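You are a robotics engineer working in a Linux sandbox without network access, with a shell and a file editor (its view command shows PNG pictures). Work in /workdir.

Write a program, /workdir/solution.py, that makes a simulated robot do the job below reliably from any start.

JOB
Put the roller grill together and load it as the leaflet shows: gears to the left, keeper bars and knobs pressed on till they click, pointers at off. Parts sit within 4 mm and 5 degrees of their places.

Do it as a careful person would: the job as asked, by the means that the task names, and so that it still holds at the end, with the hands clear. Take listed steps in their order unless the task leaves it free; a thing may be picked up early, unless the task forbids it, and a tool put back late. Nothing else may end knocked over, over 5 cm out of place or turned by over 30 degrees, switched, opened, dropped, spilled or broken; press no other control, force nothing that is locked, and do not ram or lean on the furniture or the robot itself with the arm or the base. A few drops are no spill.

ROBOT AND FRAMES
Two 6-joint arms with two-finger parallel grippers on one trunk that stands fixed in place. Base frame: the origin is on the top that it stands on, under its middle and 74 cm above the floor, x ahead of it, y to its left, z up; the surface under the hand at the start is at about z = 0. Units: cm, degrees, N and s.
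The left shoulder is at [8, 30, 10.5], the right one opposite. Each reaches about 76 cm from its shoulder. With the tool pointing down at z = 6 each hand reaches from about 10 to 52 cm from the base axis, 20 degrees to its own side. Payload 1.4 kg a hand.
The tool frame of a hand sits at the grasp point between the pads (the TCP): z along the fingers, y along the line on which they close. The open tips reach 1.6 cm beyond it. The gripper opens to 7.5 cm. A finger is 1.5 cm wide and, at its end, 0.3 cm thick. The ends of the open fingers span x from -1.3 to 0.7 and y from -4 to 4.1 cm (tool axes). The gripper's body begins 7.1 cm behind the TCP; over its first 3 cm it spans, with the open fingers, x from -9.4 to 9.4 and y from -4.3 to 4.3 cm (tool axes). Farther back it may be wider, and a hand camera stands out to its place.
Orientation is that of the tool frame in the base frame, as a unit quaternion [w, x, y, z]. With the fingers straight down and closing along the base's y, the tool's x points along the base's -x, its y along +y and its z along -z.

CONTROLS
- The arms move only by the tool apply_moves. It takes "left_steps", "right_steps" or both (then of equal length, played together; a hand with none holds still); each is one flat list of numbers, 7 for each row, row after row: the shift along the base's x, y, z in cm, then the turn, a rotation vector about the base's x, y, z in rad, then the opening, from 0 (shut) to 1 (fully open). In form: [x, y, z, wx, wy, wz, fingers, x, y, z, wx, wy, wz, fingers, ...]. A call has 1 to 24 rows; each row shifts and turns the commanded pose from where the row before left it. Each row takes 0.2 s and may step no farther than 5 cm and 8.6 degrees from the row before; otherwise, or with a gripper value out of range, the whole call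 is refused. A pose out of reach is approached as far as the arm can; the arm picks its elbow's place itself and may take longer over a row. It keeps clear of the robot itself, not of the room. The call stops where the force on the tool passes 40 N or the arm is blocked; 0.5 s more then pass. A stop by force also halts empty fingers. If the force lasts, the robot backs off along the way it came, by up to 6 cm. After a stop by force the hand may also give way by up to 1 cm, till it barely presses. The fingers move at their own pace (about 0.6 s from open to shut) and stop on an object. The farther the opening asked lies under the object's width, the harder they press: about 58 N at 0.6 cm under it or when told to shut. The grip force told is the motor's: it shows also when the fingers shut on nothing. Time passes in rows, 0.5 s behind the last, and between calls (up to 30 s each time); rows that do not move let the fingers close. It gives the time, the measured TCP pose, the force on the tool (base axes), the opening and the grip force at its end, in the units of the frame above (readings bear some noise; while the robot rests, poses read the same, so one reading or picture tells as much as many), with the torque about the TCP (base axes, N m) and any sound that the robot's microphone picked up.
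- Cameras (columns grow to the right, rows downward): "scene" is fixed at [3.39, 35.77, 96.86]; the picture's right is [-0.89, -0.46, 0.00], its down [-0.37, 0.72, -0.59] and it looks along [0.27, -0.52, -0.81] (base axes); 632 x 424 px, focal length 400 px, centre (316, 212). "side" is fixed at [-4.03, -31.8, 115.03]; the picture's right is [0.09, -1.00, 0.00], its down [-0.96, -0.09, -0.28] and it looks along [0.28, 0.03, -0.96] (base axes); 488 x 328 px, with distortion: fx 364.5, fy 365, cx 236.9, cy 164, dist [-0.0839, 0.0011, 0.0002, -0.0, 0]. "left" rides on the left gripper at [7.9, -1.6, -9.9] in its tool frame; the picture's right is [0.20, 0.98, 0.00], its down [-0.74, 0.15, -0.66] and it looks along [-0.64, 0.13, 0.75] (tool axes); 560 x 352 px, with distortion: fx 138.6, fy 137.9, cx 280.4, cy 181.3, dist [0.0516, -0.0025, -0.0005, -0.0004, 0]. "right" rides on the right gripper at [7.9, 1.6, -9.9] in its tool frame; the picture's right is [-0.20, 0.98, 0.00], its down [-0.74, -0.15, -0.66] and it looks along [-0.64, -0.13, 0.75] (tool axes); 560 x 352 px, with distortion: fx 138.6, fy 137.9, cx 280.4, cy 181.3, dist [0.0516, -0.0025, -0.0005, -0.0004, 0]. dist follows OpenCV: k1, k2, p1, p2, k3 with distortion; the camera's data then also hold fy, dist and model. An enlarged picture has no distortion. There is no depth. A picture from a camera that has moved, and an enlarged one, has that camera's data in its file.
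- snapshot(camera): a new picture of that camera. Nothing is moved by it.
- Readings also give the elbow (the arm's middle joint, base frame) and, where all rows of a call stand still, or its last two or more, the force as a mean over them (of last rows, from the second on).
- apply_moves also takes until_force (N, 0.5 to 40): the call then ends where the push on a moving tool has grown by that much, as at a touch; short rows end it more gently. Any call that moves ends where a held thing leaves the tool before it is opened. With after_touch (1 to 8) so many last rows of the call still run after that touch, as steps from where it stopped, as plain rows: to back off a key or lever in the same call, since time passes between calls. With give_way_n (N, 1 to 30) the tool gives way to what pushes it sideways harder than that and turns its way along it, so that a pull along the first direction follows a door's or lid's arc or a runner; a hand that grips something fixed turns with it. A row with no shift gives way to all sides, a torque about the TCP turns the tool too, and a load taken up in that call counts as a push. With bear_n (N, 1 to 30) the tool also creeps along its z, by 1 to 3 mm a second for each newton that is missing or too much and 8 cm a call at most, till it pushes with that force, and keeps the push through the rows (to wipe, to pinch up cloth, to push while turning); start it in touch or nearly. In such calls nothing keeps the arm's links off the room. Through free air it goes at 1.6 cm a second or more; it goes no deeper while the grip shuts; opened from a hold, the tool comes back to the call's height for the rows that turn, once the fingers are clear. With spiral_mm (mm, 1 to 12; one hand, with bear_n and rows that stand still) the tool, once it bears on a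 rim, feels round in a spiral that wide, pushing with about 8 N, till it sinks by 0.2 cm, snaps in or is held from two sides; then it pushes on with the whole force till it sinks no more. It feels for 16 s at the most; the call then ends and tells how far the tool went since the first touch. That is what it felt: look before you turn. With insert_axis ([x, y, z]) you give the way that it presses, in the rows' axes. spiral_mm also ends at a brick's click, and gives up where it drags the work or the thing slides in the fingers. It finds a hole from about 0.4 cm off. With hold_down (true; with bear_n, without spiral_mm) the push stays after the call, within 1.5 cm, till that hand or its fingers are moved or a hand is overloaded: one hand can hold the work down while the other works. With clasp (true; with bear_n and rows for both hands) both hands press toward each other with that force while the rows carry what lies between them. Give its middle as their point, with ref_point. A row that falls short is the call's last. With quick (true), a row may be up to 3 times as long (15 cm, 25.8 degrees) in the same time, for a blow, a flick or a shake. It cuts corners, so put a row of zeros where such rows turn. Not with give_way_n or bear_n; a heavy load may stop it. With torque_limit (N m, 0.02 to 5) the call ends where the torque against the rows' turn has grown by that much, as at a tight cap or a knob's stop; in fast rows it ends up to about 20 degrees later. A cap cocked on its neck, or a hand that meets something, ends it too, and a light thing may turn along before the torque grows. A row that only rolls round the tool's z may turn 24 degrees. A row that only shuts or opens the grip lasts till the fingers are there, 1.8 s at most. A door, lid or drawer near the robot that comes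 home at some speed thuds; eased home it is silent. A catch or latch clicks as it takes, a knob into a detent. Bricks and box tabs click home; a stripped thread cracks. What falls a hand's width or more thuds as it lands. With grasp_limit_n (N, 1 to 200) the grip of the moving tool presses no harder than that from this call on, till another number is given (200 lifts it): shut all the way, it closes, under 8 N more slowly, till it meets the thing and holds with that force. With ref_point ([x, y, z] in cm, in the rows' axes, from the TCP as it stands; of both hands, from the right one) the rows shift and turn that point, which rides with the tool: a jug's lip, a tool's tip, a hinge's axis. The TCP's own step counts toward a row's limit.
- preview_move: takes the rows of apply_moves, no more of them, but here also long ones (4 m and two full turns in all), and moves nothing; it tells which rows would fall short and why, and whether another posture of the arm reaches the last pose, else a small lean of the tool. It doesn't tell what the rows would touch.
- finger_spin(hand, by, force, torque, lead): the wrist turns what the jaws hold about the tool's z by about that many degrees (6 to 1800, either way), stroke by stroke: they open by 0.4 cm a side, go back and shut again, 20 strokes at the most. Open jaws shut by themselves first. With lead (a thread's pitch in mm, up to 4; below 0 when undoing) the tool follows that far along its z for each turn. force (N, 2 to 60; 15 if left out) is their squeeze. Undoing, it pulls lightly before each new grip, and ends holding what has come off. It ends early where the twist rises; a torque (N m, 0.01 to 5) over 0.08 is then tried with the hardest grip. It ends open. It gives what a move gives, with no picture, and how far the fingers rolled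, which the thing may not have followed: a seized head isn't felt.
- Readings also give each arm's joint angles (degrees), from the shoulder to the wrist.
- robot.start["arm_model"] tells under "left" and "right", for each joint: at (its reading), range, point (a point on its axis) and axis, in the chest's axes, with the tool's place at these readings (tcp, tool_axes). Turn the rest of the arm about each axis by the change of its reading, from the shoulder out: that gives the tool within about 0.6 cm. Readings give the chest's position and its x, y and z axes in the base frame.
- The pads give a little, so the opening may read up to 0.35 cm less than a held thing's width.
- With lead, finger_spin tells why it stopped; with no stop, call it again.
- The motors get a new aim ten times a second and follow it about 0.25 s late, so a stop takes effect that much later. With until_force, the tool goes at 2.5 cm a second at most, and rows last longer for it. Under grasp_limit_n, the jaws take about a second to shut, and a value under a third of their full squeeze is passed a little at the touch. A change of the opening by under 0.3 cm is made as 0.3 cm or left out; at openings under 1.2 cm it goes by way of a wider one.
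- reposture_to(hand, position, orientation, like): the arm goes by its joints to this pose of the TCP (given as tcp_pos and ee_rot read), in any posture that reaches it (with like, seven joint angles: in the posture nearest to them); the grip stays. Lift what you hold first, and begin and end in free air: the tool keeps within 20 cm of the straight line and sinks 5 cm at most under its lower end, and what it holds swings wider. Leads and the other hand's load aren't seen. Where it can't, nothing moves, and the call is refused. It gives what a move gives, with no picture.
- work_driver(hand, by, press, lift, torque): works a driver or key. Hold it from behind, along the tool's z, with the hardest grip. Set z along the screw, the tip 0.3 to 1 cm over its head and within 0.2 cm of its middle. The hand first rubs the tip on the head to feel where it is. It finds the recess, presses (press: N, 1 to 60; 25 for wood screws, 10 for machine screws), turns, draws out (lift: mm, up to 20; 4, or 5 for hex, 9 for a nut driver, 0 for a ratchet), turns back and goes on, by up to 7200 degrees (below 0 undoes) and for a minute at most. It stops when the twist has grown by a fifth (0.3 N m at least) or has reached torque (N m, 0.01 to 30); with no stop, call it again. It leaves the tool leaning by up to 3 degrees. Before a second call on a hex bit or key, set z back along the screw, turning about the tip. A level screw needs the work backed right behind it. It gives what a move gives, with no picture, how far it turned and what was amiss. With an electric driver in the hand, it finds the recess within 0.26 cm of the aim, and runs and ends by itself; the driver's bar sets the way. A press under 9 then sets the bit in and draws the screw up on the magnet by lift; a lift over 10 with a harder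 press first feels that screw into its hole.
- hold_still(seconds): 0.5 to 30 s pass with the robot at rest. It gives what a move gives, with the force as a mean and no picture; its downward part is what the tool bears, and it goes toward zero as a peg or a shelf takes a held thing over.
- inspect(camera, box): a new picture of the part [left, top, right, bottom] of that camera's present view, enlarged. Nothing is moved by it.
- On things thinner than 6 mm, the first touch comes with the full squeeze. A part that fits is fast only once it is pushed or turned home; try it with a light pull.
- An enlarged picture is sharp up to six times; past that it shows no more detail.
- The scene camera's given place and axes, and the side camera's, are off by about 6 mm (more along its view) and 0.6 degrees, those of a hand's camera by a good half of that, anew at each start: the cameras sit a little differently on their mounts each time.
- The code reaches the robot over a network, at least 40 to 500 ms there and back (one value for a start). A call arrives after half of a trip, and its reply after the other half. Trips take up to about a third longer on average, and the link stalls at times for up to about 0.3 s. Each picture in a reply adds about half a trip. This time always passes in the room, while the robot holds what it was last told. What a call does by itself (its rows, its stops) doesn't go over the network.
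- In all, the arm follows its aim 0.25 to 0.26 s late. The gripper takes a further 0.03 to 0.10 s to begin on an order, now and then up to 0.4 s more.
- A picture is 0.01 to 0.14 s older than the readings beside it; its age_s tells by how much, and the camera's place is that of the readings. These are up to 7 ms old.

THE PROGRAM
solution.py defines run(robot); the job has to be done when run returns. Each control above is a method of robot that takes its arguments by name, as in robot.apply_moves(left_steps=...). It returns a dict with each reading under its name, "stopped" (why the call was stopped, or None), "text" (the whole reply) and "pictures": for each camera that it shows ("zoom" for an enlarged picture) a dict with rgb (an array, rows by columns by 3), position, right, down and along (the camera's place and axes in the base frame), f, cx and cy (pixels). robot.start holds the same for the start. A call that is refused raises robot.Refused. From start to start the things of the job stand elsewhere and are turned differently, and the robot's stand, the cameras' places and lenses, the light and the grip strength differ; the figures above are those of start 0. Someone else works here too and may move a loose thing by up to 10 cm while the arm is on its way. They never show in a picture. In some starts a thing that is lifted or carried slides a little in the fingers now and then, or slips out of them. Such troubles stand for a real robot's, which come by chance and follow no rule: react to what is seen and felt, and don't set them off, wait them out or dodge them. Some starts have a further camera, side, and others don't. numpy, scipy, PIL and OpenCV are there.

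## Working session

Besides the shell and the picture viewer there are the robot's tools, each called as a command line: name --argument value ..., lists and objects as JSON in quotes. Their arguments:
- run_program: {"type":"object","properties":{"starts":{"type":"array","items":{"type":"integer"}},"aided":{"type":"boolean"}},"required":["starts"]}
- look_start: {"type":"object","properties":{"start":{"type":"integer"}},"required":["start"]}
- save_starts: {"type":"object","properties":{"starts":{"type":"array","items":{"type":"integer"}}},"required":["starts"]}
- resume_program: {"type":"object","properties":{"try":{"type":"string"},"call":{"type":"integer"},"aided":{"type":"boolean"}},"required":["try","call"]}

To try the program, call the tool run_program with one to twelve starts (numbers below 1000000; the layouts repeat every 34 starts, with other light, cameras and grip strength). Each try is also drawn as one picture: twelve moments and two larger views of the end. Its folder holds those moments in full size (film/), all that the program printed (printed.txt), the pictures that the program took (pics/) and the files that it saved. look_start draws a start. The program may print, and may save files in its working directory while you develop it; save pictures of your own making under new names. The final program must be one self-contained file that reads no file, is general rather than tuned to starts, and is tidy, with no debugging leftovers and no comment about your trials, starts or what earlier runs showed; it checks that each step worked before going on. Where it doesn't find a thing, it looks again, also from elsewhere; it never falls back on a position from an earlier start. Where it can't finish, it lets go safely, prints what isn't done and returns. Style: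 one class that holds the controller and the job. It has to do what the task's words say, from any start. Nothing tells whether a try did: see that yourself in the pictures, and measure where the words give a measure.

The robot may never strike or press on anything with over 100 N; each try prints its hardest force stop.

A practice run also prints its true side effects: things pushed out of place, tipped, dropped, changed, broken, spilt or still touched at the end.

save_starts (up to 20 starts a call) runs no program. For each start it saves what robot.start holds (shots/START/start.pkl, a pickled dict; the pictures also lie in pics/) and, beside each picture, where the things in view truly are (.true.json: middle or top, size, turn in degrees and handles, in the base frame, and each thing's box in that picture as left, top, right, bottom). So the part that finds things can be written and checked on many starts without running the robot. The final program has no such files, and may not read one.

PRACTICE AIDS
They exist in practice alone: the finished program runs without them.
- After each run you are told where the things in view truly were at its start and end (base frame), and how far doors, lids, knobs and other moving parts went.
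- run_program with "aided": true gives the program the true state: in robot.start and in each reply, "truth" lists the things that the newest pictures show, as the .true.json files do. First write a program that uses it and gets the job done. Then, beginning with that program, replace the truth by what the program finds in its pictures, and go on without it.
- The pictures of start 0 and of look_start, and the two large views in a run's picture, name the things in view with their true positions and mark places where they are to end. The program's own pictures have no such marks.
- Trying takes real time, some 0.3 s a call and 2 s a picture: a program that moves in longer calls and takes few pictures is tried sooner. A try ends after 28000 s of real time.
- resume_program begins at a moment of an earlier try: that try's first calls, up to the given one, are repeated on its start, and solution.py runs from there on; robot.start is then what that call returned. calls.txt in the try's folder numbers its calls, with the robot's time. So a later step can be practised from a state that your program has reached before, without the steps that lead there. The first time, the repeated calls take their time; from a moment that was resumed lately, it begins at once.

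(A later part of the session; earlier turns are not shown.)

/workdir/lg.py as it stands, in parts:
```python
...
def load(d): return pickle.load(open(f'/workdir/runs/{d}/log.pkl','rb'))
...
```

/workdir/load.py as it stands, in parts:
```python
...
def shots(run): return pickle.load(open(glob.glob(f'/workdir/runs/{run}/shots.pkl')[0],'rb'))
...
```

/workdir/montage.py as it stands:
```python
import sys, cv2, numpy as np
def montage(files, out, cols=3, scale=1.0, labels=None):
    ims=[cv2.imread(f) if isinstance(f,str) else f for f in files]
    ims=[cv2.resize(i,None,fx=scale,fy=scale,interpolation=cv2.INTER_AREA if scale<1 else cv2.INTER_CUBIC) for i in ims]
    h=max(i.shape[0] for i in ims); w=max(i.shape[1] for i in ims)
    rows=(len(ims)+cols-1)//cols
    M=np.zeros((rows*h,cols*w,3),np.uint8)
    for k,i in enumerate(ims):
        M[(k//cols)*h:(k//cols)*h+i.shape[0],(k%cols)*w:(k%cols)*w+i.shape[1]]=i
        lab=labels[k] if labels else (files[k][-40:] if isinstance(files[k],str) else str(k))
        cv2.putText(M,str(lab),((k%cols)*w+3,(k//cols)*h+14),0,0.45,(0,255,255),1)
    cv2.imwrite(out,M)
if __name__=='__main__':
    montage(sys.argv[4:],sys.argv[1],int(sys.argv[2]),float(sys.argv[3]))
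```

```bash
cd /workdir; cat src/f_see.py
```

```text
    # ------------------------------------------------------------ looking

    def look_from_above(self, arm, points, reach):
        """Takes the hand camera to a steep view of these points past the fingers, unlike its earlier ones."""
        self.park(self.other(arm))
        count = 6000
        slants = self.random.normal(0, 0.45, (count, 3)) * (1, 1, 0)
        ranges = reach * self.random.uniform(0.8, 1.3, count)
        asides = self.random.normal(0, (0.22, 0.18, 0), (count, 3))
        sights = pose(points.mean(0), slants) @ spins(Z, self.random.uniform(-np.pi, np.pi, count)) @ pose(ranges[:, None] * Z, np.pi * X)
        tools = sights @ pose(vectors=asides + 0.2 * Y) @ pose(-arm.mount[:3, 3])
        angles, spare = angles_for(arm, tools)
        local = carry(inverse(tools @ arm.mount), points)
        beyond = np.abs(local[..., :2] / np.maximum(local[..., 2:], 1) + (0, 0.55)) - (1.55, 0.58)
        costs = 4 * length(slants) ** 2 + 3 * np.abs(np.log(ranges / reach)) + length(asides * (2, 3, 0)) ** 2
        costs += 30 * np.clip(beyond.max(-1), 0, 0.4).mean(-1) + 0.3 * length(angles - arm.angles)
        costs += sum(3 * np.exp(-length((angles - past) * (2, 2, 2, 1.5, 1.5, 1)) ** 2) for past in arm.views[-8:])
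        goals = angles[[index for index in np.argsort(costs) if spare[index] > 4 * DEGREE][:200]]
        self.travel(arm, goals[self.clearance(arm, goals, arm.opening, arm.load)[1].min(1) > 4][:3])
        arm.views.append(arm.angles)

    def look_near(self, points, reach):
        """Takes the camera of the nearer free arm to a view of these points, and gives that arm."""
        for arm in sorted(self.arms, key=lambda arm: length(arm.points[0] - points.mean(0))):
            if not arm.load and self.attempt(self.look_from_above, arm, points, reach):
                return arm
        raise self.trouble

    def picture(self, arm, points):
        """A view from the hand camera that is enlarged to show these points."""
        eye, lens = arm.hand @ arm.mount, self.robot.start["pictures"][arm.name]
        local = carry(inverse(eye), points)
        flat = np.clip(local[:, :2] / np.maximum(local[:, 2:], 0.1), -2, 2)
        pixels = (lens["cx"], lens["cy"]) + lens["f"] * flat * (1 + lens["dist"][0] * length(flat)[:, None] ** 2)
        size = np.array(lens["rgb"].shape[1::-1])
        low, high = np.clip([pixels.min(0) - 6, pixels.max(0) + 6], 0, size)
        half = np.maximum((high - low) / 2, size / 10)
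        middle = np.clip((low + high) / 2, half, size - half)
        reply = self.robot.inspect(camera=arm.name, box=np.r_[middle - half, middle + half].round().astype(int).tolist())
        view = make_view(reply["pictures"]["zoom"], eye)
        view.screens = [(make_shape(gripper_solids(arm.width), 20), arm.hand, 0.25)]
        return view

    def best_fit(self, view, shape, guess, doubt, screens, tries, enough=0.75, least=0.0):
        """The best of several fits, which begin at the guess and at likely poses around it, as long as the score gives hope."""
        best = fit(view, shape, guess, doubt, screens)
        for count in range(1, tries):
            if best.score > enough or best.score < max(least, 0.6 * count / tries):
                break
            start = guess @ untwist(self.random.multivariate_normal(np.zeros(6), doubt))
            best = max(best, fit(view, shape, guess, doubt, screens, start), key=lambda item: item.score)
        return best

    def screens(self, *ignored):
        """All known things but these, as what may hide something else."""
        return [(thing.kind.shape, thing.pose, 0.15) for thing in self.things if not any(thing is other for other in ignored)]

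    def grill_shape(self):
        return joined(GRILL.shape, [(thing.kind.shape, thing.seat) for thing in self.seated(*PARTS[1:])])

    def move_grill(self, place):
        self.grill.pose = place
        for thing in self.seated(*PARTS):
            thing.pose = place @ thing.seat

    # ------------------------------------------------------------ calibrating the arms on the grill

    def calibrate(self):
        """Learns how each arm differs from its model, from views of its fingers and of the grill.

        For each arm the state holds the joints' offsets, the camera's offset on its mount and the foot's shift;
        then come the grill's x, y and heading.
        """
        for arm in self.arms:
            self.park(arm)
        for arm in self.arms:
            good = 0
            for count in range(16):
                if good < 6 and self.attempt(self.look_from_above, arm, self.grill_bounds(0 if self.things else 10), 35 if self.things else 40):
                    if count < 2:
                        self.learn_from_fingers(arm)
                    good += self.learn_from_grill(arm, self.picture(arm, self.grill_bounds(6 if good else 28)))
            require(good >= 3, f"the {arm.name} camera can't make out the grill")

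    def grill_bounds(self, margin):
        return bounds(GRILL, self.grill.pose, margin)

    def own_state(self, arm, states):
        return states[..., 15:30] if arm is self.arms[1] else states[..., :15]

    def learn_from_fingers(self, arm):
        view = self.picture(arm, carry(arm.hand, FINGERS.shape.corners))
        view.screens = [(make_shape([(box((-9, 0.8), (-8, 8), (-9, -4.6)), DARK)], 20), arm.hand, 0)]
        self.learn(view, FINGERS.shape, [], lambda states: inverse(arm.given_mount @ untwist(self.own_state(arm, states)[..., 6:12])),
                   (self.state, self.state_doubt), spread(0.02, 0.001), 0.5)

    def learn_from_grill(self, arm, view):
        """Fits the grill where it was, or else where its red box shows; false if neither works."""
        def grill_poses(states):
            return pose(states[..., 30:] * (1, 1, 0), states[..., 30:] * (0, 0, 1))

        def predict(states):
            own = self.own_state(arm, states)
            hands = pose(own[..., 12:] - arm.shift) @ tool_at(arm, arm.readings + own[..., :6])
            return inverse(hands @ arm.given_mount @ untwist(own[..., 6:12])) @ grill_poses(states)

        beliefs = [(self.state, self.state_doubt)] if self.things else []
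        beliefs += [(np.r_[self.state[:30], place[:2, 3], heading(place)], block_diag(self.state_doubt[:30, :30], np.diag([2, 2, 0.08]) ** 2))
                    for place in spot_grill(view)]
        for belief in beliefs:
            screens = [(pan.kind.shape, view.eye @ predict(belief[0]) @ pan.seat, 0.15) for pan in self.seated(PAN)]
            if self.learn(view, self.grill_shape(), screens, predict, belief, spread_from(inverse(predict(belief[0])), ARM_DOUBT), 0.68):
                self.things = self.things or [self.grill]
                self.move_grill(grill_poses(self.state))
                return True
        return False

    def learn(self, view, shape, screens, predict, belief, noise, enough):
        """A Kalman update from a fit of a shape, whose pose before the camera follows from the state by predict."""
        def slopes(state):
            return twist(inverse(predict(state)) @ predict(state + 1e-5 * np.eye(len(state)))).T / 1e-5

        prior, doubt = belief
        expected = slopes(prior) @ doubt @ slopes(prior).T + noise
        found = self.best_fit(view, shape, view.eye @ predict(prior), 3 * expected, screens, 40, enough + 0.05)
        seen, state = inverse(view.eye) @ found.pose, prior
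        surprise = twist(inverse(predict(prior)) @ seen)
        if found.score < enough or found.share < 0.4 or surprise @ np.linalg.solve(expected + found.doubt, surprise) > 60:
            return False
        for _ in range(3):
            slope = slopes(state)
            gain = doubt @ slope.T @ np.linalg.inv(slope @ doubt @ slope.T + found.doubt + noise)
            state = prior + gain @ (twist(inverse(predict(state)) @ seen) + slope @ (state - prior))
        self.state, self.state_doubt = state, doubt - gain @ slope @ doubt
        for arm in self.arms:
            own = self.own_state(arm, state)
            arm.offsets, arm.mount, arm.shift = own[:6], arm.given_mount @ untwist(own[6:12]), own[12:]
        self.note({**self.reply, "text": ""})
        return True

    # ------------------------------------------------------------ finding things

    def find_grill(self):
        """Looks where the grill stands now."""
        self.state_doubt[30:, 30:] += np.diag([0.3, 0.3, 0.015]) ** 2
        for count in range(6):
            arm = self.look_near(self.grill_bounds(4), 32 + 2 * count)
            view = self.picture(arm, self.grill_bounds(8 + 4 * count))
            if self.learn_from_grill(arm, view):
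                self.grill_known = True
                return
        raise Setback("the grill can't be made out")

    def find_leaflet(self):
        """Finds the leaflet that stands behind the grill, so that the arms can keep off it; the table lies evenly about it."""
        foot, lean = pose((52, self.grill.pose[1, 3] + 4, 0), -np.pi / 2 * Z), spins(X, -30 * DEGREE)
        doubt = spread_from(inverse(lean), np.diag([6, 4, 0.2, 0.006, 0.006, 0.05]) ** 2)
        for _ in range(8):
            arm = self.look_near(carry(foot @ lean, LEAFLET.shape.corners * (1.2, 1, 1)), 38)
            view = self.picture(arm, carry(foot @ lean, LEAFLET.shape.corners * (1.7, 1, 1.25)))
            found = self.best_fit(view, LEAFLET.shape, foot @ lean, doubt, self.screens(), 80, 0.84)
            if found.score > 0.76 and found.share > 0.5:
                self.things.append(make_thing(LEAFLET, found.pose))
                self.table = block((-6, 74), found.pose[1, 3] + (-50, 50), (-50, 50))
                self.unseen = [block((0, 75), (-200, 200), (0, 4))]
                return
        raise Setback("the leaflet can't be made out, so the arms can't keep off it")

    def missing(self, kind):
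        return len(kind.seats) - len(self.loose(kind)) - len(self.seated(kind))

    def search(self, kinds, first=(), least=0):
        """Surveys these spots and then the whole table, till it has taken so many views and all things of these kinds are known."""
        sides, middle = [(22, -38, 0), (52, -38, 0), (52, 32, 0), (22, 32, 0)], [(22, 0, 0), (52, 0, 0)]
        again = np.array([*sides, *middle, *sides, *sides, *middle]) + self.random.uniform(-8, 8, (16, 3)) * (1, 1, 0)
        for count, spot in enumerate([*first, *(np.vstack([sides, again]) + self.grill.pose[1, 3] * Y)]):
            if count >= least and not any(map(self.missing, kinds)):
                break
            self.attempt(self.survey, spot, 30 if count < len(first) else 38, kinds if count < least else [])

    def survey(self, spot, reach, kinds):
        """Looks around a spot on the table or in the grill: checks the loose things that are known, and seeks missing ones and those of these kinds."""
        region = spot + box(*[np.linspace(-reach / 2, reach / 2, 3)] * 2, [0])
        self.take_stock(self.picture(self.look_near(region, reach), spot + 1.15 * (region - spot)), spot, reach / 2 + 7, kinds)

    def take_stock(self, view, spot, reach, kinds):
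        view.screens += self.screens(*self.loose(*PARTS, *STANDS))
        finds = []
        for thing in self.loose(*PARTS):
            found = self.fit_on_table(view, thing.kind, thing.pose, 0.5)
            if found.share > 0.75 and found.score < 0.6:
                self.forget(thing)
            finds.append((thing.kind, found))
        for kind in PARTS:
            if self.missing(kind) or any(kind is other for other in kinds):
                for level, rise in GRILL_LEVELS if spot[2] else [(kind.height + kind.raised / 2, 0.2 + kind.raised / 2)]:
                    guesses = propose(view, kind, np.r_[spot[:2], level], reach)[:6 + 4 * self.missing(kind)]
                    finds += [(kind, self.fit_on_table(view, kind, guess, 0.35, rise=rise)) for guess in guesses]
        self.sort_in(PARTS, finds, 0.62)
        view.screens += [(thing.kind.shape, thing.pose, 0.2) for thing in self.loose(*PARTS)]
        finds = []
        for stand, (kind, racks) in zip(STANDS, RACKS):
            for thing, rack in itertools.product(self.loose(kind), racks):
                guess = pose(thing.pose[:3, 3] * (1, 1, 0), heading(thing.pose) * Z) @ pose(rack + stand.height * Z)
                finds.append((stand, self.fit_on_table(view, stand, guess, 0.4)))
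        self.sort_in(STANDS, finds, 0.4)

    def fit_on_table(self, view, kind, guess, shift, screens=(), rise=0.25):
        lean = 0.08 if guess[2, 3] > 5 else kind.lean
        doubt = spread(shift, lean, rise, shift / length(kind.shape.corners).max())
        return self.best_fit(view, kind.shape, guess, doubt + spread_from(inverse(guess) @ view.eye, VIEW_DOUBT), screens, 5, kind.sure, 0.45)

    def sort_in(self, kinds, finds, least):
        """Of the known loose things and the finds that show by at least this share, keeps the best seen that go together.

        A find counts for less where a closer look has not shown such a thing.
        """
        things = [make_thing(kind, levelled(kind, found.pose), found.score - 0.1 * (1 - found.share)) for kind, found in finds if found.share > least]
        for thing, ghost in itertools.product(things, self.ghosts):
            thing.score -= 0.04 * (thing.kind is ghost.kind and overlap(thing, ghost))
        things = self.loose(*kinds) + [thing for thing in things if thing.score > thing.kind.sure]
        for thing in things:
            self.forget(thing)
        for thing in sorted(things, key=lambda thing: thing.kind.sure - thing.score):
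            if self.missing(thing.kind) and not any(overlap(thing, other) for other in self.loose(*kinds)):
                self.things.append(thing)

    # ------------------------------------------------------------ looking closely

    def sight_loose(self, arm, thing, first):
        """Measures a thing that lies under the hand; at the first look also which way round it lies, and its neighbours."""
        kind = thing.kind
        view = self.picture(arm, bounds(kind, thing.pose, 4 if first else 2))
        neighbours = [other for other in self.loose(*PARTS) if other is not thing
                      and distance(carry(inverse(other.pose), arm.hand[:3, 3] * (1, 1, 0)), other.kind.blocks) < 8]
        for item in [*neighbours, thing] if first else [thing]:
            guesses = item.pose @ (item.kind.turns if first and item is thing else np.eye(4)[None])
            shift, rise = (0.5, 0.4 + item.kind.raised / 2) if first else (0.15, 0.1)
            found = max((self.fit_on_table(view, item.kind, guess, shift, self.screens(item), rise) for guess in guesses),
                        key=lambda found: found.score)
            seen = found.score > 0.62 and found.share > 0.3
            if seen:
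                item.pose = levelled(item.kind, found.pose)
        if not seen:
            self.forget(thing)
            self.ghosts.append(thing)
        require(seen, f"the {kind.name} isn't where it was seen")

    def sight_load(self, arm, view, scales=(0.3, 1, 3)):
        """Measures how the held thing lies in the fingers. It can slide and swivel there, but a big change has to show clearly."""
        thing, best = arm.load, None
        guess = untwist(twist(thing.grip @ inverse(thing.ideal)) * (1, 0, 1, 0, 1, 0)) @ thing.ideal
        twirl = spread(0, 0, 0, 0.1 * (thing.kind is KNOB and shows_pointer(thing.pose, view.eye)))
        for scale in scales:
            doubt = spread_from(inverse(guess), GRIP_DOUBT * np.square((scale, 1, scale, 1, scale, 1))) + twirl
            found = self.best_fit(view, thing.kind.shape, arm.hand @ guess, doubt, self.screens(thing), 8 if scale >= 1 else 2)
            if best is None or (found.score > max(best.score + 0.05, 0.55) and found.share > 0.2):
                best = found
            if best.score > (0.6 if scale >= 1 else 0.78):
                break
        require(best.score > 0.48 or best.share < 0.3, f"the {thing.kind.name} doesn't lie in the fingers as it should")
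        if best.score > 0.52 and best.share > 0.2:
            thing.pose, thing.grip = best.pose, inverse(arm.hand) @ best.pose

    def sight_grill(self, view, first):
        """Measures where the grill stands for this posture of the arm; after the first look, little can have changed."""
        guess, doubt = self.grill.pose, spread(0.15, 0.004)
        if first:
            guess = pose(guess[:3, 3] * (1, 1, 0), heading(guess) * Z)
            doubt = spread(0.4, 0, 0, 0.02) + spread_from(inverse(guess) @ view.eye, VIEW_DOUBT)
        found = self.best_fit(view, self.grill_shape(), guess, doubt, self.screens(self.grill, *self.seated(*PARTS[1:])), 8)
        require(found.score > (0.52 if self.grill_known else 0.64), "the grill isn't where it was seen")
        self.grill_known = True
        if found.score > (0.52 if first else 0.6):
            self.move_grill(found.pose)

    def sight_seat(self, arm, seat, first=False):
        """Measures the held thing and the grill in one picture, and gives the thing's offset from its seat."""
        thing, region = arm.load, carry(self.grill.pose, seat[:3, 3] + box((-9, 9), (-9, 9), [0]))
        view = self.picture(arm, np.vstack([bounds(thing.kind, thing.pose, 0), region, *[self.grill_bounds(0)] * first]))
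        self.sight_load(arm, self.picture(arm, bounds(KNOB, thing.pose, 0.5)) if thing.kind is KNOB else view)
        self.sight_grill(view, first)
        return offset(thing.kind, thing.pose, self.grill.pose @ seat)

    def sight_placed(self, arm, thing, seat):
        """Measures a thing that was let go at its seat."""
        kind, corners = thing.kind, thing.kind.shape.corners
        view = self.picture(arm, carry(self.grill.pose @ seat, corners + 7 * np.sign(corners)))
        self.sight_grill(view, True)
        goal = self.grill.pose @ seat
        if kind is KNOB:
            view = self.picture(arm, bounds(kind, goal, 1))
        found = self.best_fit(view, kind.shape, goal, spread(0.25, 0.02, 0.2, 0.3 / length(corners).max()), self.screens(thing), 8)
        require(found.score > 0.58 and found.share > 0.25, f"the {kind.name} doesn't show in its place")
        thing.pose = found.pose
```

```bash
cd /workdir; cat src/g_plan.py src/h_job.py
```

```text
    # ------------------------------------------------------------ choosing arm and grasp

    def reach_costs(self, arm, tools, rise, upright):
        """What it costs to bring the hand down to these poses from so high above, and the joint angles on the way."""
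        angles, spare = angles_for(arm, np.stack([backed_off(tools, share * rise, upright) for share in (0, 0.5, 1)], axis=-3))
        spare = spare.min(-1) / DEGREE
        costs = 3 * np.exp(-np.maximum(spare, 0) / 5) + 10 * np.maximum(2 - spare, 0)
        costs += (np.arccos(np.clip(-tools[..., 2, 2], -1, 1)) / 0.8) ** 2 + (tools[..., 2, 1] / 0.35) ** 2
        return np.where(spare > 0, costs, np.inf), angles

    def stations(self, arm, thing, place, grasps, rise, gap):
        """For each grasp, the cost and the tool pose of the best way to get at the thing in this place."""
        kind, floor = thing.kind, min(place[2, 3] - thing.kind.height, 0.65)
        tools = place @ alike(kind)[:, None] @ grasps
        tips = carry(tools, box((-0.8, 0.7), np.array([-0.5, 0.5]) * (kind.width + gap + 0.5), [1.45]))
        lack = np.clip(floor - tips[..., 2].min(-1), 0, 0.35)
        tools = backed_off(tools, lack[..., None])
        costs, angles = self.reach_costs(arm, tools, rise, upright=place is not thing.pose)
        costs += 6 * lack + sum(3 * np.exp(-length((tools - past)[..., :3, :] * (2, 2, 2, 0.25)).sum(-1) ** 2) for past in self.tried)
        possible = np.isfinite(costs)
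        gaps = self.clearance(arm, angles[possible], kind.width + gap, ignored=thing, floor=floor, planned=True)[1]
        fingers, body = gaps[..., :FINGER_BEADS].min((1, 2)), gaps[..., FINGER_BEADS:].min((1, 2))
        costs[possible] += 3 * np.maximum(1 - fingers / 0.35, 0) ** 2 + 120 * np.maximum(-0.08 - fingers, 0)
        costs[possible] += 4 * np.maximum(1 - body / 1.8, 0) ** 2 + 60 * np.maximum(-body, 0)
        best = costs.argmin(0), np.arange(len(grasps))
        return costs[best], tools[best]

    def seat_stations(self, arm, thing, seat, grasps):
        kind = thing.kind
        return self.stations(arm, thing, self.grill.pose @ pose(kind.drop * Z) @ seat, grasps, kind.stops[0][2] + 0.7, kind.play)

    def in_grill(self, thing):
        return distance(carry(inverse(self.grill.pose), thing.pose[:3, 3]), [around(GRILL.blocks)]) < 1

    def plan(self, things, seat):
        """The cheapest way to get one of these things to the seat, if need be by laying it down on the way."""
        require(things, "it can't be found")
        kind, plans = things[0].kind, []
        ends = np.array([self.seat_stations(arm, things[0], seat, kind.grasps)[0] + kind.barred for arm in self.arms])
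        for thing in things:
            rise = max(LIFT, self.in_grill(thing) * (WALL_TOP + 2 - thing.pose[2, 3]))
            starts, tools = map(np.array, zip(*[self.stations(arm, thing, thing.pose, kind.grasps, rise, kind.gap) for arm in self.arms]))
            plans.append(Record(thing=thing, rise=rise, starts=starts + kind.costs, tools=tools, totals=starts + kind.costs + ends, spot=None))
        best = min(plans, key=lambda plan: plan.totals.min())
        easiest = min(plans, key=lambda plan: plan.starts.min())
        if best.totals.min() > min(easiest.starts.min() + (ends + kind.costs).min() + RELAY_COST, HOPELESS):
            best = min([best, *self.relays(easiest, ends + kind.costs)], key=lambda plan: plan.totals.min())
        require(best.totals.min() < HOPELESS, f"no hand can get the {kind.name} to its place")
        number, index = np.unravel_index(best.totals.argmin(), best.totals.shape)
        best.arm, best.grasp = self.arms[number], inverse(best.thing.pose) @ best.tools[number, index]
        return best

    def relays(self, plan, ends):
        """Plans that lay the thing on a free spot of the table, from where another grasp can take it on."""
        thing, kind = plan.thing, plan.thing.kind
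        for spot, cost in self.free_spots(thing, [(plan.starts, kind.grasps), (ends, kind.grasps)]):
            there = np.array([self.stations(arm, thing, spot, kind.grasps, LIFT, kind.gap)[0] for arm in self.arms])
            totals = plan.starts + there + (there + ends).min() + cost + RELAY_COST - 2
            yield Record(**{**vars(plan), "totals": totals, "spot": spot})

    def free_spots(self, thing, needs):
        """Some free places for a thing on the table, each with a cost for its tightness.

        They suit all the needs, each of which gives the costs of some grasps for both arms, and these grasps.
        """
        kind, shifts = thing.kind, range(-6, 7, 2)
        middles = np.vstack([box(range(8, 52, 3), range(-54, 55, 4), [0]) + self.table[1] * Y, box(shifts, shifts, [0]) + thing.pose[:3, 3] * (1, 1, 0)])
        spots = (pose(middles + kind.height * Z)[:, None] @ spins(Z, heading(thing.pose) + np.radians(range(0, 360, 20)))).reshape(-1, 4, 4)
        points = carry(spots, kind.balls[:, :3])
        gaps = np.minimum(distance(points, ROOM + FEET), -3 - distance(points, [self.table]))
        for other in self.things:
            if other is not thing:
                gaps = np.minimum(gaps, distance(carry(inverse(other.pose), points), [around(other.kind.blocks)]))
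        gaps = (gaps - kind.balls[:, 3]).min(1)
        spots, tightness = spots[gaps > 1], 6 / gaps[gaps > 1]
        totals = tightness
        for costs, grasps in needs:
            options = [self.reach_costs(arm, spots @ grasps[index], LIFT, True)[0] + own[index]
                       for arm, own in zip(self.arms, costs) for index in np.argsort(own)[:16]]
            totals = totals + np.min(options, axis=0)
        order = np.argsort(totals)[:np.sum(totals < HOPELESS)]
        chosen = order[[rank for rank in np.unique(np.geomspace(1, 600, 26).astype(int)) - 1 if rank < len(order)]]
        return list(zip(spots[chosen], tightness[chosen]))

    # ------------------------------------------------------------ taking and placing

    def approach(self, kind, seat):
        """Chooses a thing for the seat and a way to bring it there, and looks at it from close above."""
        things = [thing for thing in self.loose(kind) if self.in_grill(thing)] or self.loose(kind)
        tolerance = 0.5
        for _ in range(9):
            plan = self.plan(things, seat)
            arm, before = plan.arm, plan.thing.pose
            arm.opening, tool, self.focus = kind.width + 2.5, before @ plan.grasp, before[:3, 3] * (1, 1, 0)
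            descent = angles_for(arm, backed_off(tool, np.linspace(plan.rise, 0, 7)[:, None]))[0]
            if not (self.attempt(self.hover, arm, backed_off(tool, plan.rise)) and self.allowed(arm, descent)):
                self.tried += [tool] * 4
                continue
            things = [plan.thing]
            self.sight_loose(arm, plan.thing, True)
            if length(offset(kind, plan.thing.pose, before) * (1, 1, 1, 0, 5, 5)) < tolerance:
                return plan
            tolerance += 0.2
        raise Setback(f"no hand gets at the {kind.name}")

    def grasp(self, plan):
        arm, thing, kind = plan.arm, plan.thing, plan.thing.kind
        self.tried.append(thing.pose @ plan.grasp)
        arm.opening = kind.width + kind.gap
        self.steer(arm, np.eye(4), backed_off(thing.pose @ plan.grasp, LIFT), 0.4, 2)
        self.sight_loose(arm, thing, False)
        for rise, tolerance, tries in ((LIFT / 2, 0.2, 3), (0, 0.15, 3)):
            self.steer(arm, np.eye(4), backed_off(thing.pose @ plan.grasp, rise), tolerance, tries)
        self.set_fingers(arm, 0, kind.squeeze)
        require(kind is PAN or abs(arm.width - kind.width) < 0.5, f"the fingers missed the {kind.name}")
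        thing.grip, thing.ideal, thing.width = inverse(arm.hand) @ thing.pose, inverse(plan.grasp), arm.width
        arm.load, thing.origin = thing, thing.pose

    def fetch(self, kind, seat):
        """Takes a thing for the seat into a hand that can bring it there, and gives that arm. A knob on its shaft stays on it."""
        for _ in range(4):
            plan = self.approach(kind, seat)
            self.grasp(plan)
            self.latched &= kind is KNOB and self.in_grill(plan.thing)
            if self.latched:
                return plan.arm
            self.lift(plan.arm, plan.rise)
            self.sight_load(plan.arm, self.picture(plan.arm, bounds(kind, plan.thing.pose, 1.5)), (1, 3))
            if plan.spot is None:
                return plan.arm
            self.lay_down(plan.arm, plan.spot)
        raise Setback(f"the {kind.name} can't be passed on to its place")

    def let_go(self, arm, gap, rise):
        thing, arm.load = arm.load, None
        self.set_fingers(arm, thing.kind.width + gap)
        self.lift(arm, rise)

    def lay_down(self, arm, spot):
        thing, kind = arm.load, arm.load.kind
        tool = self.stations(arm, thing, spot, inverse(thing.grip)[None], LIFT, kind.gap)[1][0]
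        place = tool @ thing.grip
        self.hover(arm, pose(LIFT * Z) @ tool)
        self.attempt(self.sight_load, arm, self.picture(arm, bounds(kind, thing.pose, 1.5)))
        self.steer(arm, thing.grip, pose(1.2 * Z) @ place, 0.3, 2)
        self.attempt(self.slide, arm, pose((kind.drop / 2 - 0.1) * Z) @ place @ inverse(thing.grip), 0.4)
        require(arm.load, self.trouble)
        self.let_go(arm, kind.gap, LIFT + 1)
        thing.pose = levelled(kind, thing.pose)

    def lay_aside(self, arm):
        """Lays the held thing on a free spot of the table, or else back where it was."""
        thing, grasps = arm.load, inverse(arm.load.grip)[None]
        spots = self.free_spots(thing, [([[0 if other is arm else np.inf] for other in self.arms], grasps)]) + [(thing.origin, HOPELESS / 2)]
        costs = [self.stations(arm, thing, spot, grasps, LIFT, thing.kind.gap)[0][0] + cost for spot, cost in spots]
        require(min(costs, default=np.inf) < HOPELESS, f"there is no room to lay the {thing.kind.name} down")
        self.lay_down(arm, spots[np.argmin(costs)][0])

    def guide(self, arm, seat, stop, tolerance, tries):
        """Brings the held thing to an offset from its seat, in short steps; it must not hang up on the way."""
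        thing, kind = arm.load, arm.load.kind
        here, stop = offset(kind, thing.pose, self.grill.pose @ seat)[:3], np.add(stop, kind.drop * Z)
        if here[2] < kind.stops[0][2] + kind.drop + 1.5:
            for point in np.linspace(here, stop, int(length(stop - here) / 0.8) + 2)[1:-1]:
                self.steer(arm, thing.grip, self.grill.pose @ pose(point) @ seat, 0.13, 2)
                require(thing.pose[2, 3] < (self.grill.pose @ pose(point) @ seat)[2, 3] + 0.6, f"the {kind.name} hangs up")
        self.steer(arm, thing.grip, self.grill.pose @ pose(stop) @ seat, tolerance, tries)

    def line_up(self, arm, seat, stop):
        """Steers and looks by turns till the held thing stands at an offset from its seat."""
        kind = arm.load.kind
        lever = max(length(kind.shape.corners).max(), 2.5)
        for count, tolerance in enumerate((0.11, 0.12, 0.14, 0.17, 0.2, 0.25, 0.3, 0.35)):
            self.guide(arm, seat, stop, 0.09, 4)
            before = self.grill.pose
            error = self.sight_seat(arm, seat) - np.r_[np.add(stop, kind.drop * Z), 0, 0, 0]
            if count:
                self.move_grill(before @ untwist(0.6 * twist(inverse(before) @ self.grill.pose)))
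            if length(error * (1, 1, 0.3, 0, 0, 0.7 * lever)) < tolerance:
                return
        raise Setback(f"the {kind.name} can't be lined up")

    def press(self, arm, seat):
        """Pushes the held thing down, harder and harder, till it clicks, and opens the fingers; again if the catch lets go."""
        thing, kind = arm.load, arm.load.kind
        for _ in range(4):
            for force in (8, 13, 18, 23, 27):
                if self.latched or not self.bear(arm, thing.pose[:3, 3], force):
                    break
            self.bear(arm, thing.pose[:3, 3], 0)
            require(self.latched, f"the {kind.name} didn't click")
            if kind is KNOB:
                self.attempt(self.trim, arm, seat)
            self.set_fingers(arm, kind.width + kind.play)
            if self.latched:
                return
            self.set_fingers(arm, 0)
        raise Setback(f"the {kind.name} doesn't stay clicked")

    def trim(self, arm, seat):
        """Turns a knob that is on its shaft till it points the right way."""
        for _ in range(4):
            error = self.sight_seat(arm, seat)[5]
            if abs(error) < 1.5 * DEGREE:
                break
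            self.steer(arm, arm.load.grip, arm.load.pose @ spins(Z, -error), 0.12, 2)

    def present(self, arm, seat):
        """Carries the held thing to the grill and lines it up with its seat."""
        thing, kind = arm.load, arm.load.kind
        costs, tools = self.seat_stations(arm, thing, seat, inverse(thing.grip)[None])
        require(costs[0] < HOPELESS, f"the hand can't get the {kind.name} to its place")
        renaming = inverse(tools[0] @ thing.grip) @ self.grill.pose @ pose(kind.drop * Z) @ seat
        thing.grip, thing.ideal = thing.grip @ renaming, thing.ideal @ renaming
        self.hover(arm, pose((kind.stops[0][2] + 0.7) * Z) @ tools[0])
        self.sight_seat(arm, seat, True)
        self.guide(arm, seat, np.add(kind.stops[0], 0.9 * Z), 0.25, 4)
        self.sight_seat(arm, seat)
        for stop in kind.stops:
            self.line_up(arm, seat, stop)
        self.latched = False

    def centre(self, arm, seat):
        """Checks that the held thing is down in its seat, and makes up for a drift to the side."""
        kind = arm.load.kind
        for count in range(3):
            error = self.sight_seat(arm, seat)[:3] - kind.drop * Z
            if length(error[:2]) < 0.7 * kind.slack or count == 2:
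                break
            self.guide(arm, seat, (0, 0, max(error[2], 0)), 0.12, 2)
        require(length(error[:2]) < kind.slack + 0.15 and error[2] < 1, f"the {kind.name} doesn't go into its place")

    def mount(self, arm, seat):
        """Puts the held thing into its seat."""
        kind, lags = arm.load.kind, arm.lags.copy()
        if not self.latched:
            self.present(arm, seat)
            lags = arm.lags.copy()
            self.attempt(self.guide, arm, seat, (0, 0, 0), 0.15, 2)
            require(arm.load, self.trouble)
        (self.press if kind.clicks else self.centre)(arm, seat)
        arm.lags = lags

    def confirm(self, arm, thing, seat):
        """Looks, if need be from several sides, whether a thing sits in its seat; till then it counts as loose."""
        kind, errors = thing.kind, []
        thing.seat, thing.pose = None, self.grill.pose @ seat
        for count in range(4):
            if count == 2:
                self.attempt(self.find_grill)
            if count or kind is KNOB:
                self.attempt(self.look_from_above, arm, bounds(kind, self.grill.pose @ seat, 2), 22)
            if self.attempt(self.sight_placed, arm, thing, seat):
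                errors.append(offset(kind, thing.pose, self.grill.pose @ seat))
                error = np.median(errors, axis=0)
                if length(error[:3] * (1, 1, 0.5 if kind.clicks else 1)) < kind.slack and np.abs(error[3:]).max() < 2.8 * DEGREE:
                    thing.seat = seat
                    return self.move_grill(self.grill.pose)
        thing.pose = levelled(kind, thing.pose)
        raise Setback(f"the {kind.name} doesn't sit in its place")

    def withdraw(self, arm):
        """After a setback: gets a hand that is low down clear of what it was working on."""
        arm.lags = np.array([-FRICTION, FRICTION])
        if not arm.load and arm.opening == 0:
            self.set_fingers(arm, arm.width + 1)
        over_grill = distance(carry(inverse(self.grill.pose), arm.hand[:3, 3]), [around(GRILL.blocks)]) < 4
        rise = (WALL_TOP + 7 if over_grill else 8) - arm.hand[2, 3]
        if rise > 1:
            self.lift(arm, rise)
        self.latched &= not arm.load

    # ------------------------------------------------------------ the job

    def bring(self, kind, seat):
        """One try at getting a thing of this kind into the seat."""
        arm = self.fetch(kind, seat)
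        thing, self.grill_known = arm.load, False
        for _ in range(3):
            require(arm.load, self.trouble)
            if self.attempt(self.mount, arm, seat):
                self.attempt(self.let_go, arm, kind.play, max(5, WALL_TOP + 3 - arm.hand[2, 3]))
                return self.confirm(arm, thing, seat)
            self.withdraw(arm)
            self.find_grill()
        raise self.trouble

    def recover(self, kind, failures):
        """Frees the hands and looks again at the grill and at the loose things, the more widely the more has failed."""
        for arm in self.arms:
            self.attempt(self.withdraw, arm)
            if arm.load:
                self.lay_aside(arm)
        self.find_grill()
        self.search([kind], [self.focus, carry(self.grill.pose, 8 * Z)] * 2, 1 if failures < 2 else 8)

    def install(self, kind, seat):
        self.tried, self.latched = [], False
        for failures in range(7):
            if self.attempt(self.bring, kind, seat):
                return
            trouble = self.trouble
            self.attempt(self.recover, kind, failures)
            require(not any(arm.load for arm in self.arms), self.trouble)
        raise trouble

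    def assemble(self):
        self.calibrate()
        self.find_leaflet()
        self.search(PARTS, least=4)
        self.unseen = []
        for kind in PARTS:
            for seat in kind.seats:
                self.install(kind, seat)

    def work(self):
        try:
            self.assemble()
        except (Setback, self.robot.Refused) as trouble:
            left = [f"{len(kind.seats) - len(self.seated(kind))} x {kind.name}" for kind in PARTS if len(self.seated(kind)) < len(kind.seats)]
            print(f"Stopped: {trouble}. Not in place: {', '.join(left)}.")
        for arm in self.arms:
            if arm.load:
                self.attempt(self.lay_aside, arm)
            self.attempt(self.park, arm)
```

```bash
cd /workdir; cat dev.py x0.py lg.sh ll.sh sv2.py ed.py
```

```text
# ================= development only
import pickle, time, traceback
np.set_printoptions(precision=2,suppress=True,linewidth=190)
LOG=open('log.txt','w'); T0=time.process_time(); SHOTS=[]; COUNT=[0]
NAMES={'roller grill':GRILL,'drip pan':PAN,'steel roller':ROLLER,'keeper bar':KEEPER,'dial knob':KNOB,'bratwurst':BRATWURST}
ALL=(*NAMES.values(),LEAFLET,FINGERS,REST,BOARD)
def fmt(a):
    if isinstance(a,np.ndarray): return '['+' '.join(f'{x:.2f}'.rstrip('0').rstrip('.') for x in a.ravel())+']'
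    return f'{a:.2f}' if isinstance(a,float) else str(a)
def say(*a): print(f'[{COUNT[0]}]',*map(fmt,a),file=LOG,flush=True)
def brief(T): t=twist(T); return np.r_[t[:3],np.degrees(t[3:]).round(1)]
def deg(t): return np.r_[t[:3],np.degrees(t[3:]).round(1)]
def xyz(T): return np.r_[T[:3,3].round(1),round(np.degrees(heading(T)))]
def name_of(shape): return next((q.name for q in ALL if q.shape.corners is shape.corners),None)
def true_pose(t):
    c=np.array(t['centre'],float)
    if t['name']=='roller grill': c[2]=0
    return pose(c,Z*np.radians(t['yaw']))
class Tap:
    def __init__(s,r): s.r=r; s.start=r.start; s.Refused=r.Refused; s.truth=r.start.get('truth')
    def __getattr__(s,n):
        f=getattr(s.r,n)
        def g(**k):
            COUNT[0]+=1; r=f(**k)
            if r.get('truth'): s.truth=r['truth']
            if r.get('stopped'): say('STOP',r['stopped'][:130])
            for l in r['text'].split('\n'):
                if any(w in l for w in('out of reach','heard','fall short')): say('TEXT',l.replace('approached as far as the arm can','')[:150])
            return r
        return g
class Dev(GrillBuilder):
    gauge=np.eye(4); quiet=False
    def attempt(self,step,*a):
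        ok=super().attempt(step,*a)
        if not ok: say('SETBACK in',step.__name__,':',self.trouble,'@',' '.join(f.name for f in traceback.extract_tb(self.trouble.__traceback__)[2:] if f.name not in('require','attempt'))[:90])
        return ok
    def calibrate(self):
        super().calibrate()
        for o in self.state[:30].reshape(2,15): say('cal',np.degrees(o[:6]),o[6:9],o[12:])
        say('GRILL',xyz(self.grill.pose))
        if self.robot.truth:
            g=[t for t in self.robot.truth if t['name']=='roller grill']
            if g: self.gauge=self.grill.pose@inverse(true_pose(g[0])); say('gauge',brief(self.gauge))
    def picture(self,arm,points):
        v=super().picture(arm,points); v.id=len(SHOTS); v.call=COUNT[0]
        SHOTS.append(dict(png=cv2.imencode('.png',(v.colours-25).astype(np.uint8))[1],eye=v.eye,f=v.f,centre=v.centre,hand=arm.hand,width=arm.width,arm=arm.name,angles=arm.angles,readings=arm.readings,offsets=arm.offsets,mount=arm.mount,gauge=self.gauge,truth=self.robot.truth,fits=[],tag='',call=COUNT[0],things=[(t.kind.name,t.pose,t.seat) for t in self.things]))
        return v
    def best_fit(self,view,shape,guess,doubt,screens,*a,**k):
        r=super().best_fit(view,shape,guess,doubt,screens,*a,**k); name=name_of(shape)
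        if not self.quiet or r.score>0.66:
            SHOTS[view.id]['fits'].append(dict(name=name,guess=guess,doubt=doubt,pose=r.pose,score=r.score,share=r.share,screens=[(name_of(s),p,g) for s,p,g in screens]))
        if not self.quiet: say(f' v{view.id} {name[:6]} {r.score:.2f}/{r.share:.2f}',brief(inverse(guess)@r.pose))
        return r
    def survey(self,spot,reach,kinds):
        self.quiet=True
        try: super().survey(spot,reach,kinds); SHOTS[-1].update(tag='survey',spot=spot); say(f'survey v{len(SHOTS)-1}',spot.round(),'missing',[self.missing(k) for k in PARTS+STANDS])
        finally: self.quiet=False
    def search(self,*a,**k):
        super().search(*a,**k); say('FOUND',*[f'{t.kind.name[:4]}{fmt(xyz(t.pose))}{t.score:.2f}' for t in self.loose(*PARTS,*STANDS)])
    def sight_loose(self,arm,thing,first):
        self.quiet=first; before=thing.pose
        try: super().sight_loose(arm,thing,first)
        finally:
            self.quiet=False
            if first: say(f' v{len(SHOTS)-1} first',[round(float(f['score']),2) for f in SHOTS[-1]['fits']][-9:],brief(inverse(before)@thing.pose))
    def find_grill(self):
        before=self.grill.pose; super().find_grill(); say('GRILL moved',brief(inverse(before)@self.grill.pose))
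    def plan(self,things,seat):
        p=super().plan(things,seat); say('PLAN',p.thing.kind.name,p.arm.name,float(p.totals.min()),xyz(p.thing.pose),*(() if p.spot is None else ('relay',xyz(p.spot)))); return p
    def steer(self,arm,grip,goal,tol,tries):
        n=COUNT[0]; super().steer(arm,grip,goal,tol,tries); say(f'  steer {COUNT[0]-n}/{tol}',brief(inverse(goal)@arm.hand@grip),'z',arm.hand[2,3],'F',np.round(self.reply[arm.name+'_contact_force']))
    def bear(self,arm,point,force):
        ok=super().bear(arm,point,force); say('  bear',force,ok,'z',arm.hand[2,3],'F',np.round(self.reply[arm.name+'_contact_force'])); return ok
    def set_fingers(self,arm,o,force=200):
        super().set_fingers(arm,o,force); say('  fingers',float(o),'->',arm.width,self.reply[arm.name+'_grip_force'])
    def sight_seat(self,arm,seat,first=False):
        e=super().sight_seat(arm,seat,first); say(' seat',deg(e)); return e
    def sight_placed(self,arm,thing,seat):
        super().sight_placed(arm,thing,seat); say('CHECK',thing.kind.name,deg(offset(thing.kind,thing.pose,self.grill.pose@seat)))
    def settle(self,arm):
        q=arm.readings; super().settle(arm); say('SETTLE',np.degrees(arm.readings-q),self.reply['text'][:80].replace('\n','|'))
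    def allowed(self,arm,curve):
        ok=super().allowed(arm,curve)
        if not ok: say('NOTALLOWED')
        return ok
    def mount(self,arm,seat):
        say('MOUNT'); return super().mount(arm,seat)
def run(robot):
    c=Dev(Tap(robot))
    import cProfile; prof=cProfile.Profile()
    try: prof.runcall(c.work)
    except Exception: say(traceback.format_exc()); print('CRASH')
    finally:
        prof.dump_stats('prof.out'); pickle.dump(SHOTS,open('shots.pkl','wb')); say('END',c.reply['time'],'cpu',time.process_time()-T0)

#!/bin/bash
# lg.sh RUN : overview of events
grep -h "SETBACK\|STOP\|TEXT\|GRILL\|CHECK\|PLAN\|END\|Error" /workdir/runs/$1/log.txt | cut -c1-${2:-150}
#!/bin/bash
# ll.sh RUN from to [grep] : log lines by call number
awk -v a=$2 -v b=$3 '{n=substr($1,2,length($1)-2)+0} n>=a&&n<=b' /workdir/runs/$1/log.txt | grep -e "${4:-.}" | cut -c1-140
# sv2.py cols zoom run:id ...
exec(open('/workdir/load.py').read())
import functools
shots=functools.cache(shots); z=float(sys.argv[2]); ims=[]; labs=[]
for a in sys.argv[3:]:
  r,k=a.split(':'); S=shots('*'+r if '_' in r else sorted(glob.glob(f'/workdir/runs/*_start{r}'))[-1].split('/')[-1])
  for i in k.split(','):
    s=S[int(i)] if i[0]!='c' else [s for s in S if s['call']==int(i[1:])][0]
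    v=view_of(s); im=cv2.resize(np.ascontiguousarray((v.colours-25).astype(np.uint8)[:,:,::-1]),None,fx=z,fy=z,interpolation=cv2.INTER_CUBIC if z>=1 else cv2.INTER_AREA); lab=f'{r}:{i}'
    for f in {f['name']:f for f in s['fits']}.values():
        sh=KINDS[f['name']]
        if f['name']=='grill': sh=joined(sh,[(KINDS[n],seat) for n,_,seat in s['things'] if seat is not None and n!='drip pan'])
        overlay(v,sh,f['pose'],[(KINDS[n],p,g) for n,p,g in f['screens'] if n],im,(0,255,0) if f['name']=='grill' else (255,255,0),z); lab+=f" {f['name'][:4]} {f['score']:.2f}"
    ims.append(im); labs.append(lab)
montage(ims,'/workdir/m.png',int(sys.argv[1]),1,labs)
import os
def path(f): return '/workdir/'+f if os.path.exists('/workdir/'+f) else f'/workdir/src/{f}.py'
def sub(f,a,b):
    f=path(f); s=open(f).read(); assert s.count(a)==1,(f,s.count(a),a); open(f,'w').write(s.replace(a,b))
def cut(f,a,b,new):
    """replace from marker a up to (not including) marker b"""
    f=path(f); s=open(f).read(); i=s.index(a); j=s.index(b,i+1) if b else len(s); open(f,'w').write(s[:i]+new+s[j:])
```

```bash
cd /workdir; ./ll.sh 031_start18 0 75 | cut -c1-130; cat load.py; ls runs/031_start18 runs/031_start18/pics | head -30
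```

```text
[7]  v0 finger 0.59/0.53 [0.14 -0.17 -0.7 -0.1 0.4 -0.3]
[8]  v1 grill 0.69/0.26 [1.45 -0.75 -1.63 5.9 -5.3 1.4]
[8]  v1 grill 0.76/0.88 [0.36 0.57 -0.43 -2.2 -1.9 0.7]
[13]  v2 finger 0.58/0.51 [0.01 -0.01 -0.01 -0.1 0.1 -0.2]
[14]  v3 grill 0.78/0.86 [0.04 0.05 0.13 -0.2 -0.8 0.3]
[17]  v4 grill 0.79/0.91 [-0.41 -0.04 -0.12 -0.1 0.6 0.5]
[20]  v5 grill 0.78/0.99 [0.14 0.01 0.03 0.1 -0.3 -0.3]
[24]  v6 grill 0.81/0.97 [-0.08 -0.1 -0.2 -0.1 0.2 0.1]
[27]  v7 grill 0.40/0.99 [0.76 0.59 0.13 0.4 -0.6 -0.5]
[27]  v7 grill 0.48/0.64 [-0.69 0.52 -0.14 0.2 0.1 0.3]
[27]  v7 grill 0.75/0.98 [0.24 -0.4 -0.6 -1.1 0.8 0.8]
[33]  v8 finger 0.64/0.52 [0.11 -0.18 -0.06 -0 0.3 -0.1]
[34]  v9 grill 0.80/0.91 [-5 1.3 2.27 3.9 4.5 6.8]
[39]  v10 finger 0.59/0.50 [0.01 -0.01 -0.02 0 0.1 -0.1]
[40]  v11 grill 0.82/0.99 [0.07 0.05 0.75 0 0.9 -0.2]
[43]  v12 grill 0.81/0.99 [0.27 0.28 -0.07 -0.1 -0.2 -0.3]
[47]  v13 grill 0.81/0.98 [0.15 -0.03 -0.12 -0.2 0 -0]
[50]  v14 grill 0.80/0.92 [0.2 0.02 -0.25 -0.1 -0.3 -0.2]
[53]  v15 grill 0.79/0.92 [-0.37 -0.18 0.06 -0.2 0.2 0.3]
[53] cal [1.86 0.07 -0.3 -1.3 1.03 0.95] [0.24 -0.38 0.64] [-0.15 -0.14 0.04]
[53] cal [-1.74 0.92 -0.18 3.74 -1.15 2.43] [0.22 -0.06 0.12] [-0.8 -0.3 -0.06]
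[53] GRILL [33.6 10.1 -0 -101]
[60]  v16 leafle 0.85/0.70 [-0.93 1.94 1.92 -0.1 -1 1.3]
[68] survey v17 [22 -28 0] missing [0, 5, 2, 2, 3, 1, 1]
[71] survey v18 [52 -28 0] missing [0, 5, 0, 2, 1, 1, 0]
import os; os.environ["OMP_NUM_THREADS"]=os.environ["OPENBLAS_NUM_THREADS"]="1"
import pickle,glob,time,sys
for _f in ('a_head','b_shapes','c_vision','d_arm'): exec(open(f'/workdir/src/{_f}.py').read())
from montage import montage
np.set_printoptions(precision=2,suppress=True,linewidth=190)
KINDS={k.name:k.shape for k in (GRILL,LEAFLET,PAN,ROLLER,KEEPER,KNOB,BRATWURST)}; KINDS.update({k.name:k.shape for k in (FINGERS,REST,BOARD)})
def shots(run): return pickle.load(open(glob.glob(f'/workdir/runs/{run}/shots.pkl')[0],'rb'))
def view_of(s):
    v=make_view(dict(f=s['f'],cx=s['centre'][0]+.5,cy=s['centre'][1]+.5,rgb=cv2.imdecode(s['png'],1)),s['eye'])
    v.screens=[(make_shape(gripper_solids(s['width']),20),s['hand'],0.25)]; return v
def brief(T): t=twist(T); return np.r_[t[:3],np.degrees(t[3:])]
def overlay(view,shape,place,screens=(),im=None,col=(0,255,0),z=1):
    if im is None: im=cv2.resize(np.ascontiguousarray((view.colours-25).astype(np.uint8)[:,:,::-1]),None,fx=z,fy=z,interpolation=cv2.INTER_CUBIC)
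    l=seen_outline(view,shape,place,screens,700)
    for u in ((project(view,carry(inverse(view.eye)@place,l.points))+0.5)*z).astype(int): im[u[1],u[0]:u[0]+1+(z>1)]=col
    return im
def true_pose(t):
    c=np.array(t['centre'],float)
    if t['name']=='roller grill': c[2]=0
    return pose(c,Z*np.radians(t['yaw']))
runs/031_start18:
calls.txt
film
film.png
log.txt
pics
printed.txt
prof.out
shots.pkl
solution.py

runs/031_start18/pics:
000_left.json
000_left.png
000_right.json
000_right.png
000_scene.json
000_scene.png
000_side.json
000_side.png
009_zoom.json
009_zoom.png
010_zoom.json
010_zoom.png
017_zoom.json
017_zoom.png
018_zoom.json
018_zoom.png
022_zoom.json
022_zoom.png
```

```bash
cd /workdir; python sv2.py 3 1 031_start18:1,3,4,5,6,7; sed -n 15,32p runs/031_start18/calls.txt | cut -c1-150; python - <<'E'
exec(open('/workdir/load.py').read())
S=shots('031_start18')
for i in (1,3,4,5,6,7): print(i,np.degrees(S[i]['readings']),S[i]['hand'][:3,3],S[i]['eye'][:3,3])
E
```

```text
15 32.8 s preview_move
16 37.2 s apply_moves
17 37.4 s inspect
18 37.8 s preview_move
19 42.8 s apply_moves
20 43.0 s inspect
21 43.5 s preview_move
22 47.2 s apply_moves
23 51.1 s apply_moves
24 51.3 s inspect
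25 51.7 s preview_move
26 54.8 s apply_moves
27 55.0 s inspect
28 57.2 s preview_move
29 62.1 s apply_moves
30 62.4 s preview_move
31 66.0 s apply_moves
32 69.7 s apply_moves
1 [ -2.3 -25.8   9.8  80.4 -41.4 -96.5] [25.61 14.94 31.69] [22.54 15.49 43.41]
3 [-77.3 -28.9  22.4  83.1  38.2 104. ] [23.05 15.02 25.82] [22.8  17.47 37.69]
4 [ -6.2 -37.4   5.1  82.4 -21.3  99.9] [25.47 25.99 31.9 ] [22.95 36.92 36.5 ]
5 [-38.1  -8.5  -6.2  82.5  -5.7  -5.1] [24.77 12.66 25.05] [15.66 18.47 30.53]
6 [ 24.6 -37.3  21.2  80.2 -41.3 -83.7] [25.28 23.4  28.58] [20.53 21.19 39.51]
7 [ -49.   -56.9   23.8   81.3    7.2 -103.6] [13.6  17.71 26.26] [ 4.98 14.66 34.22]
```

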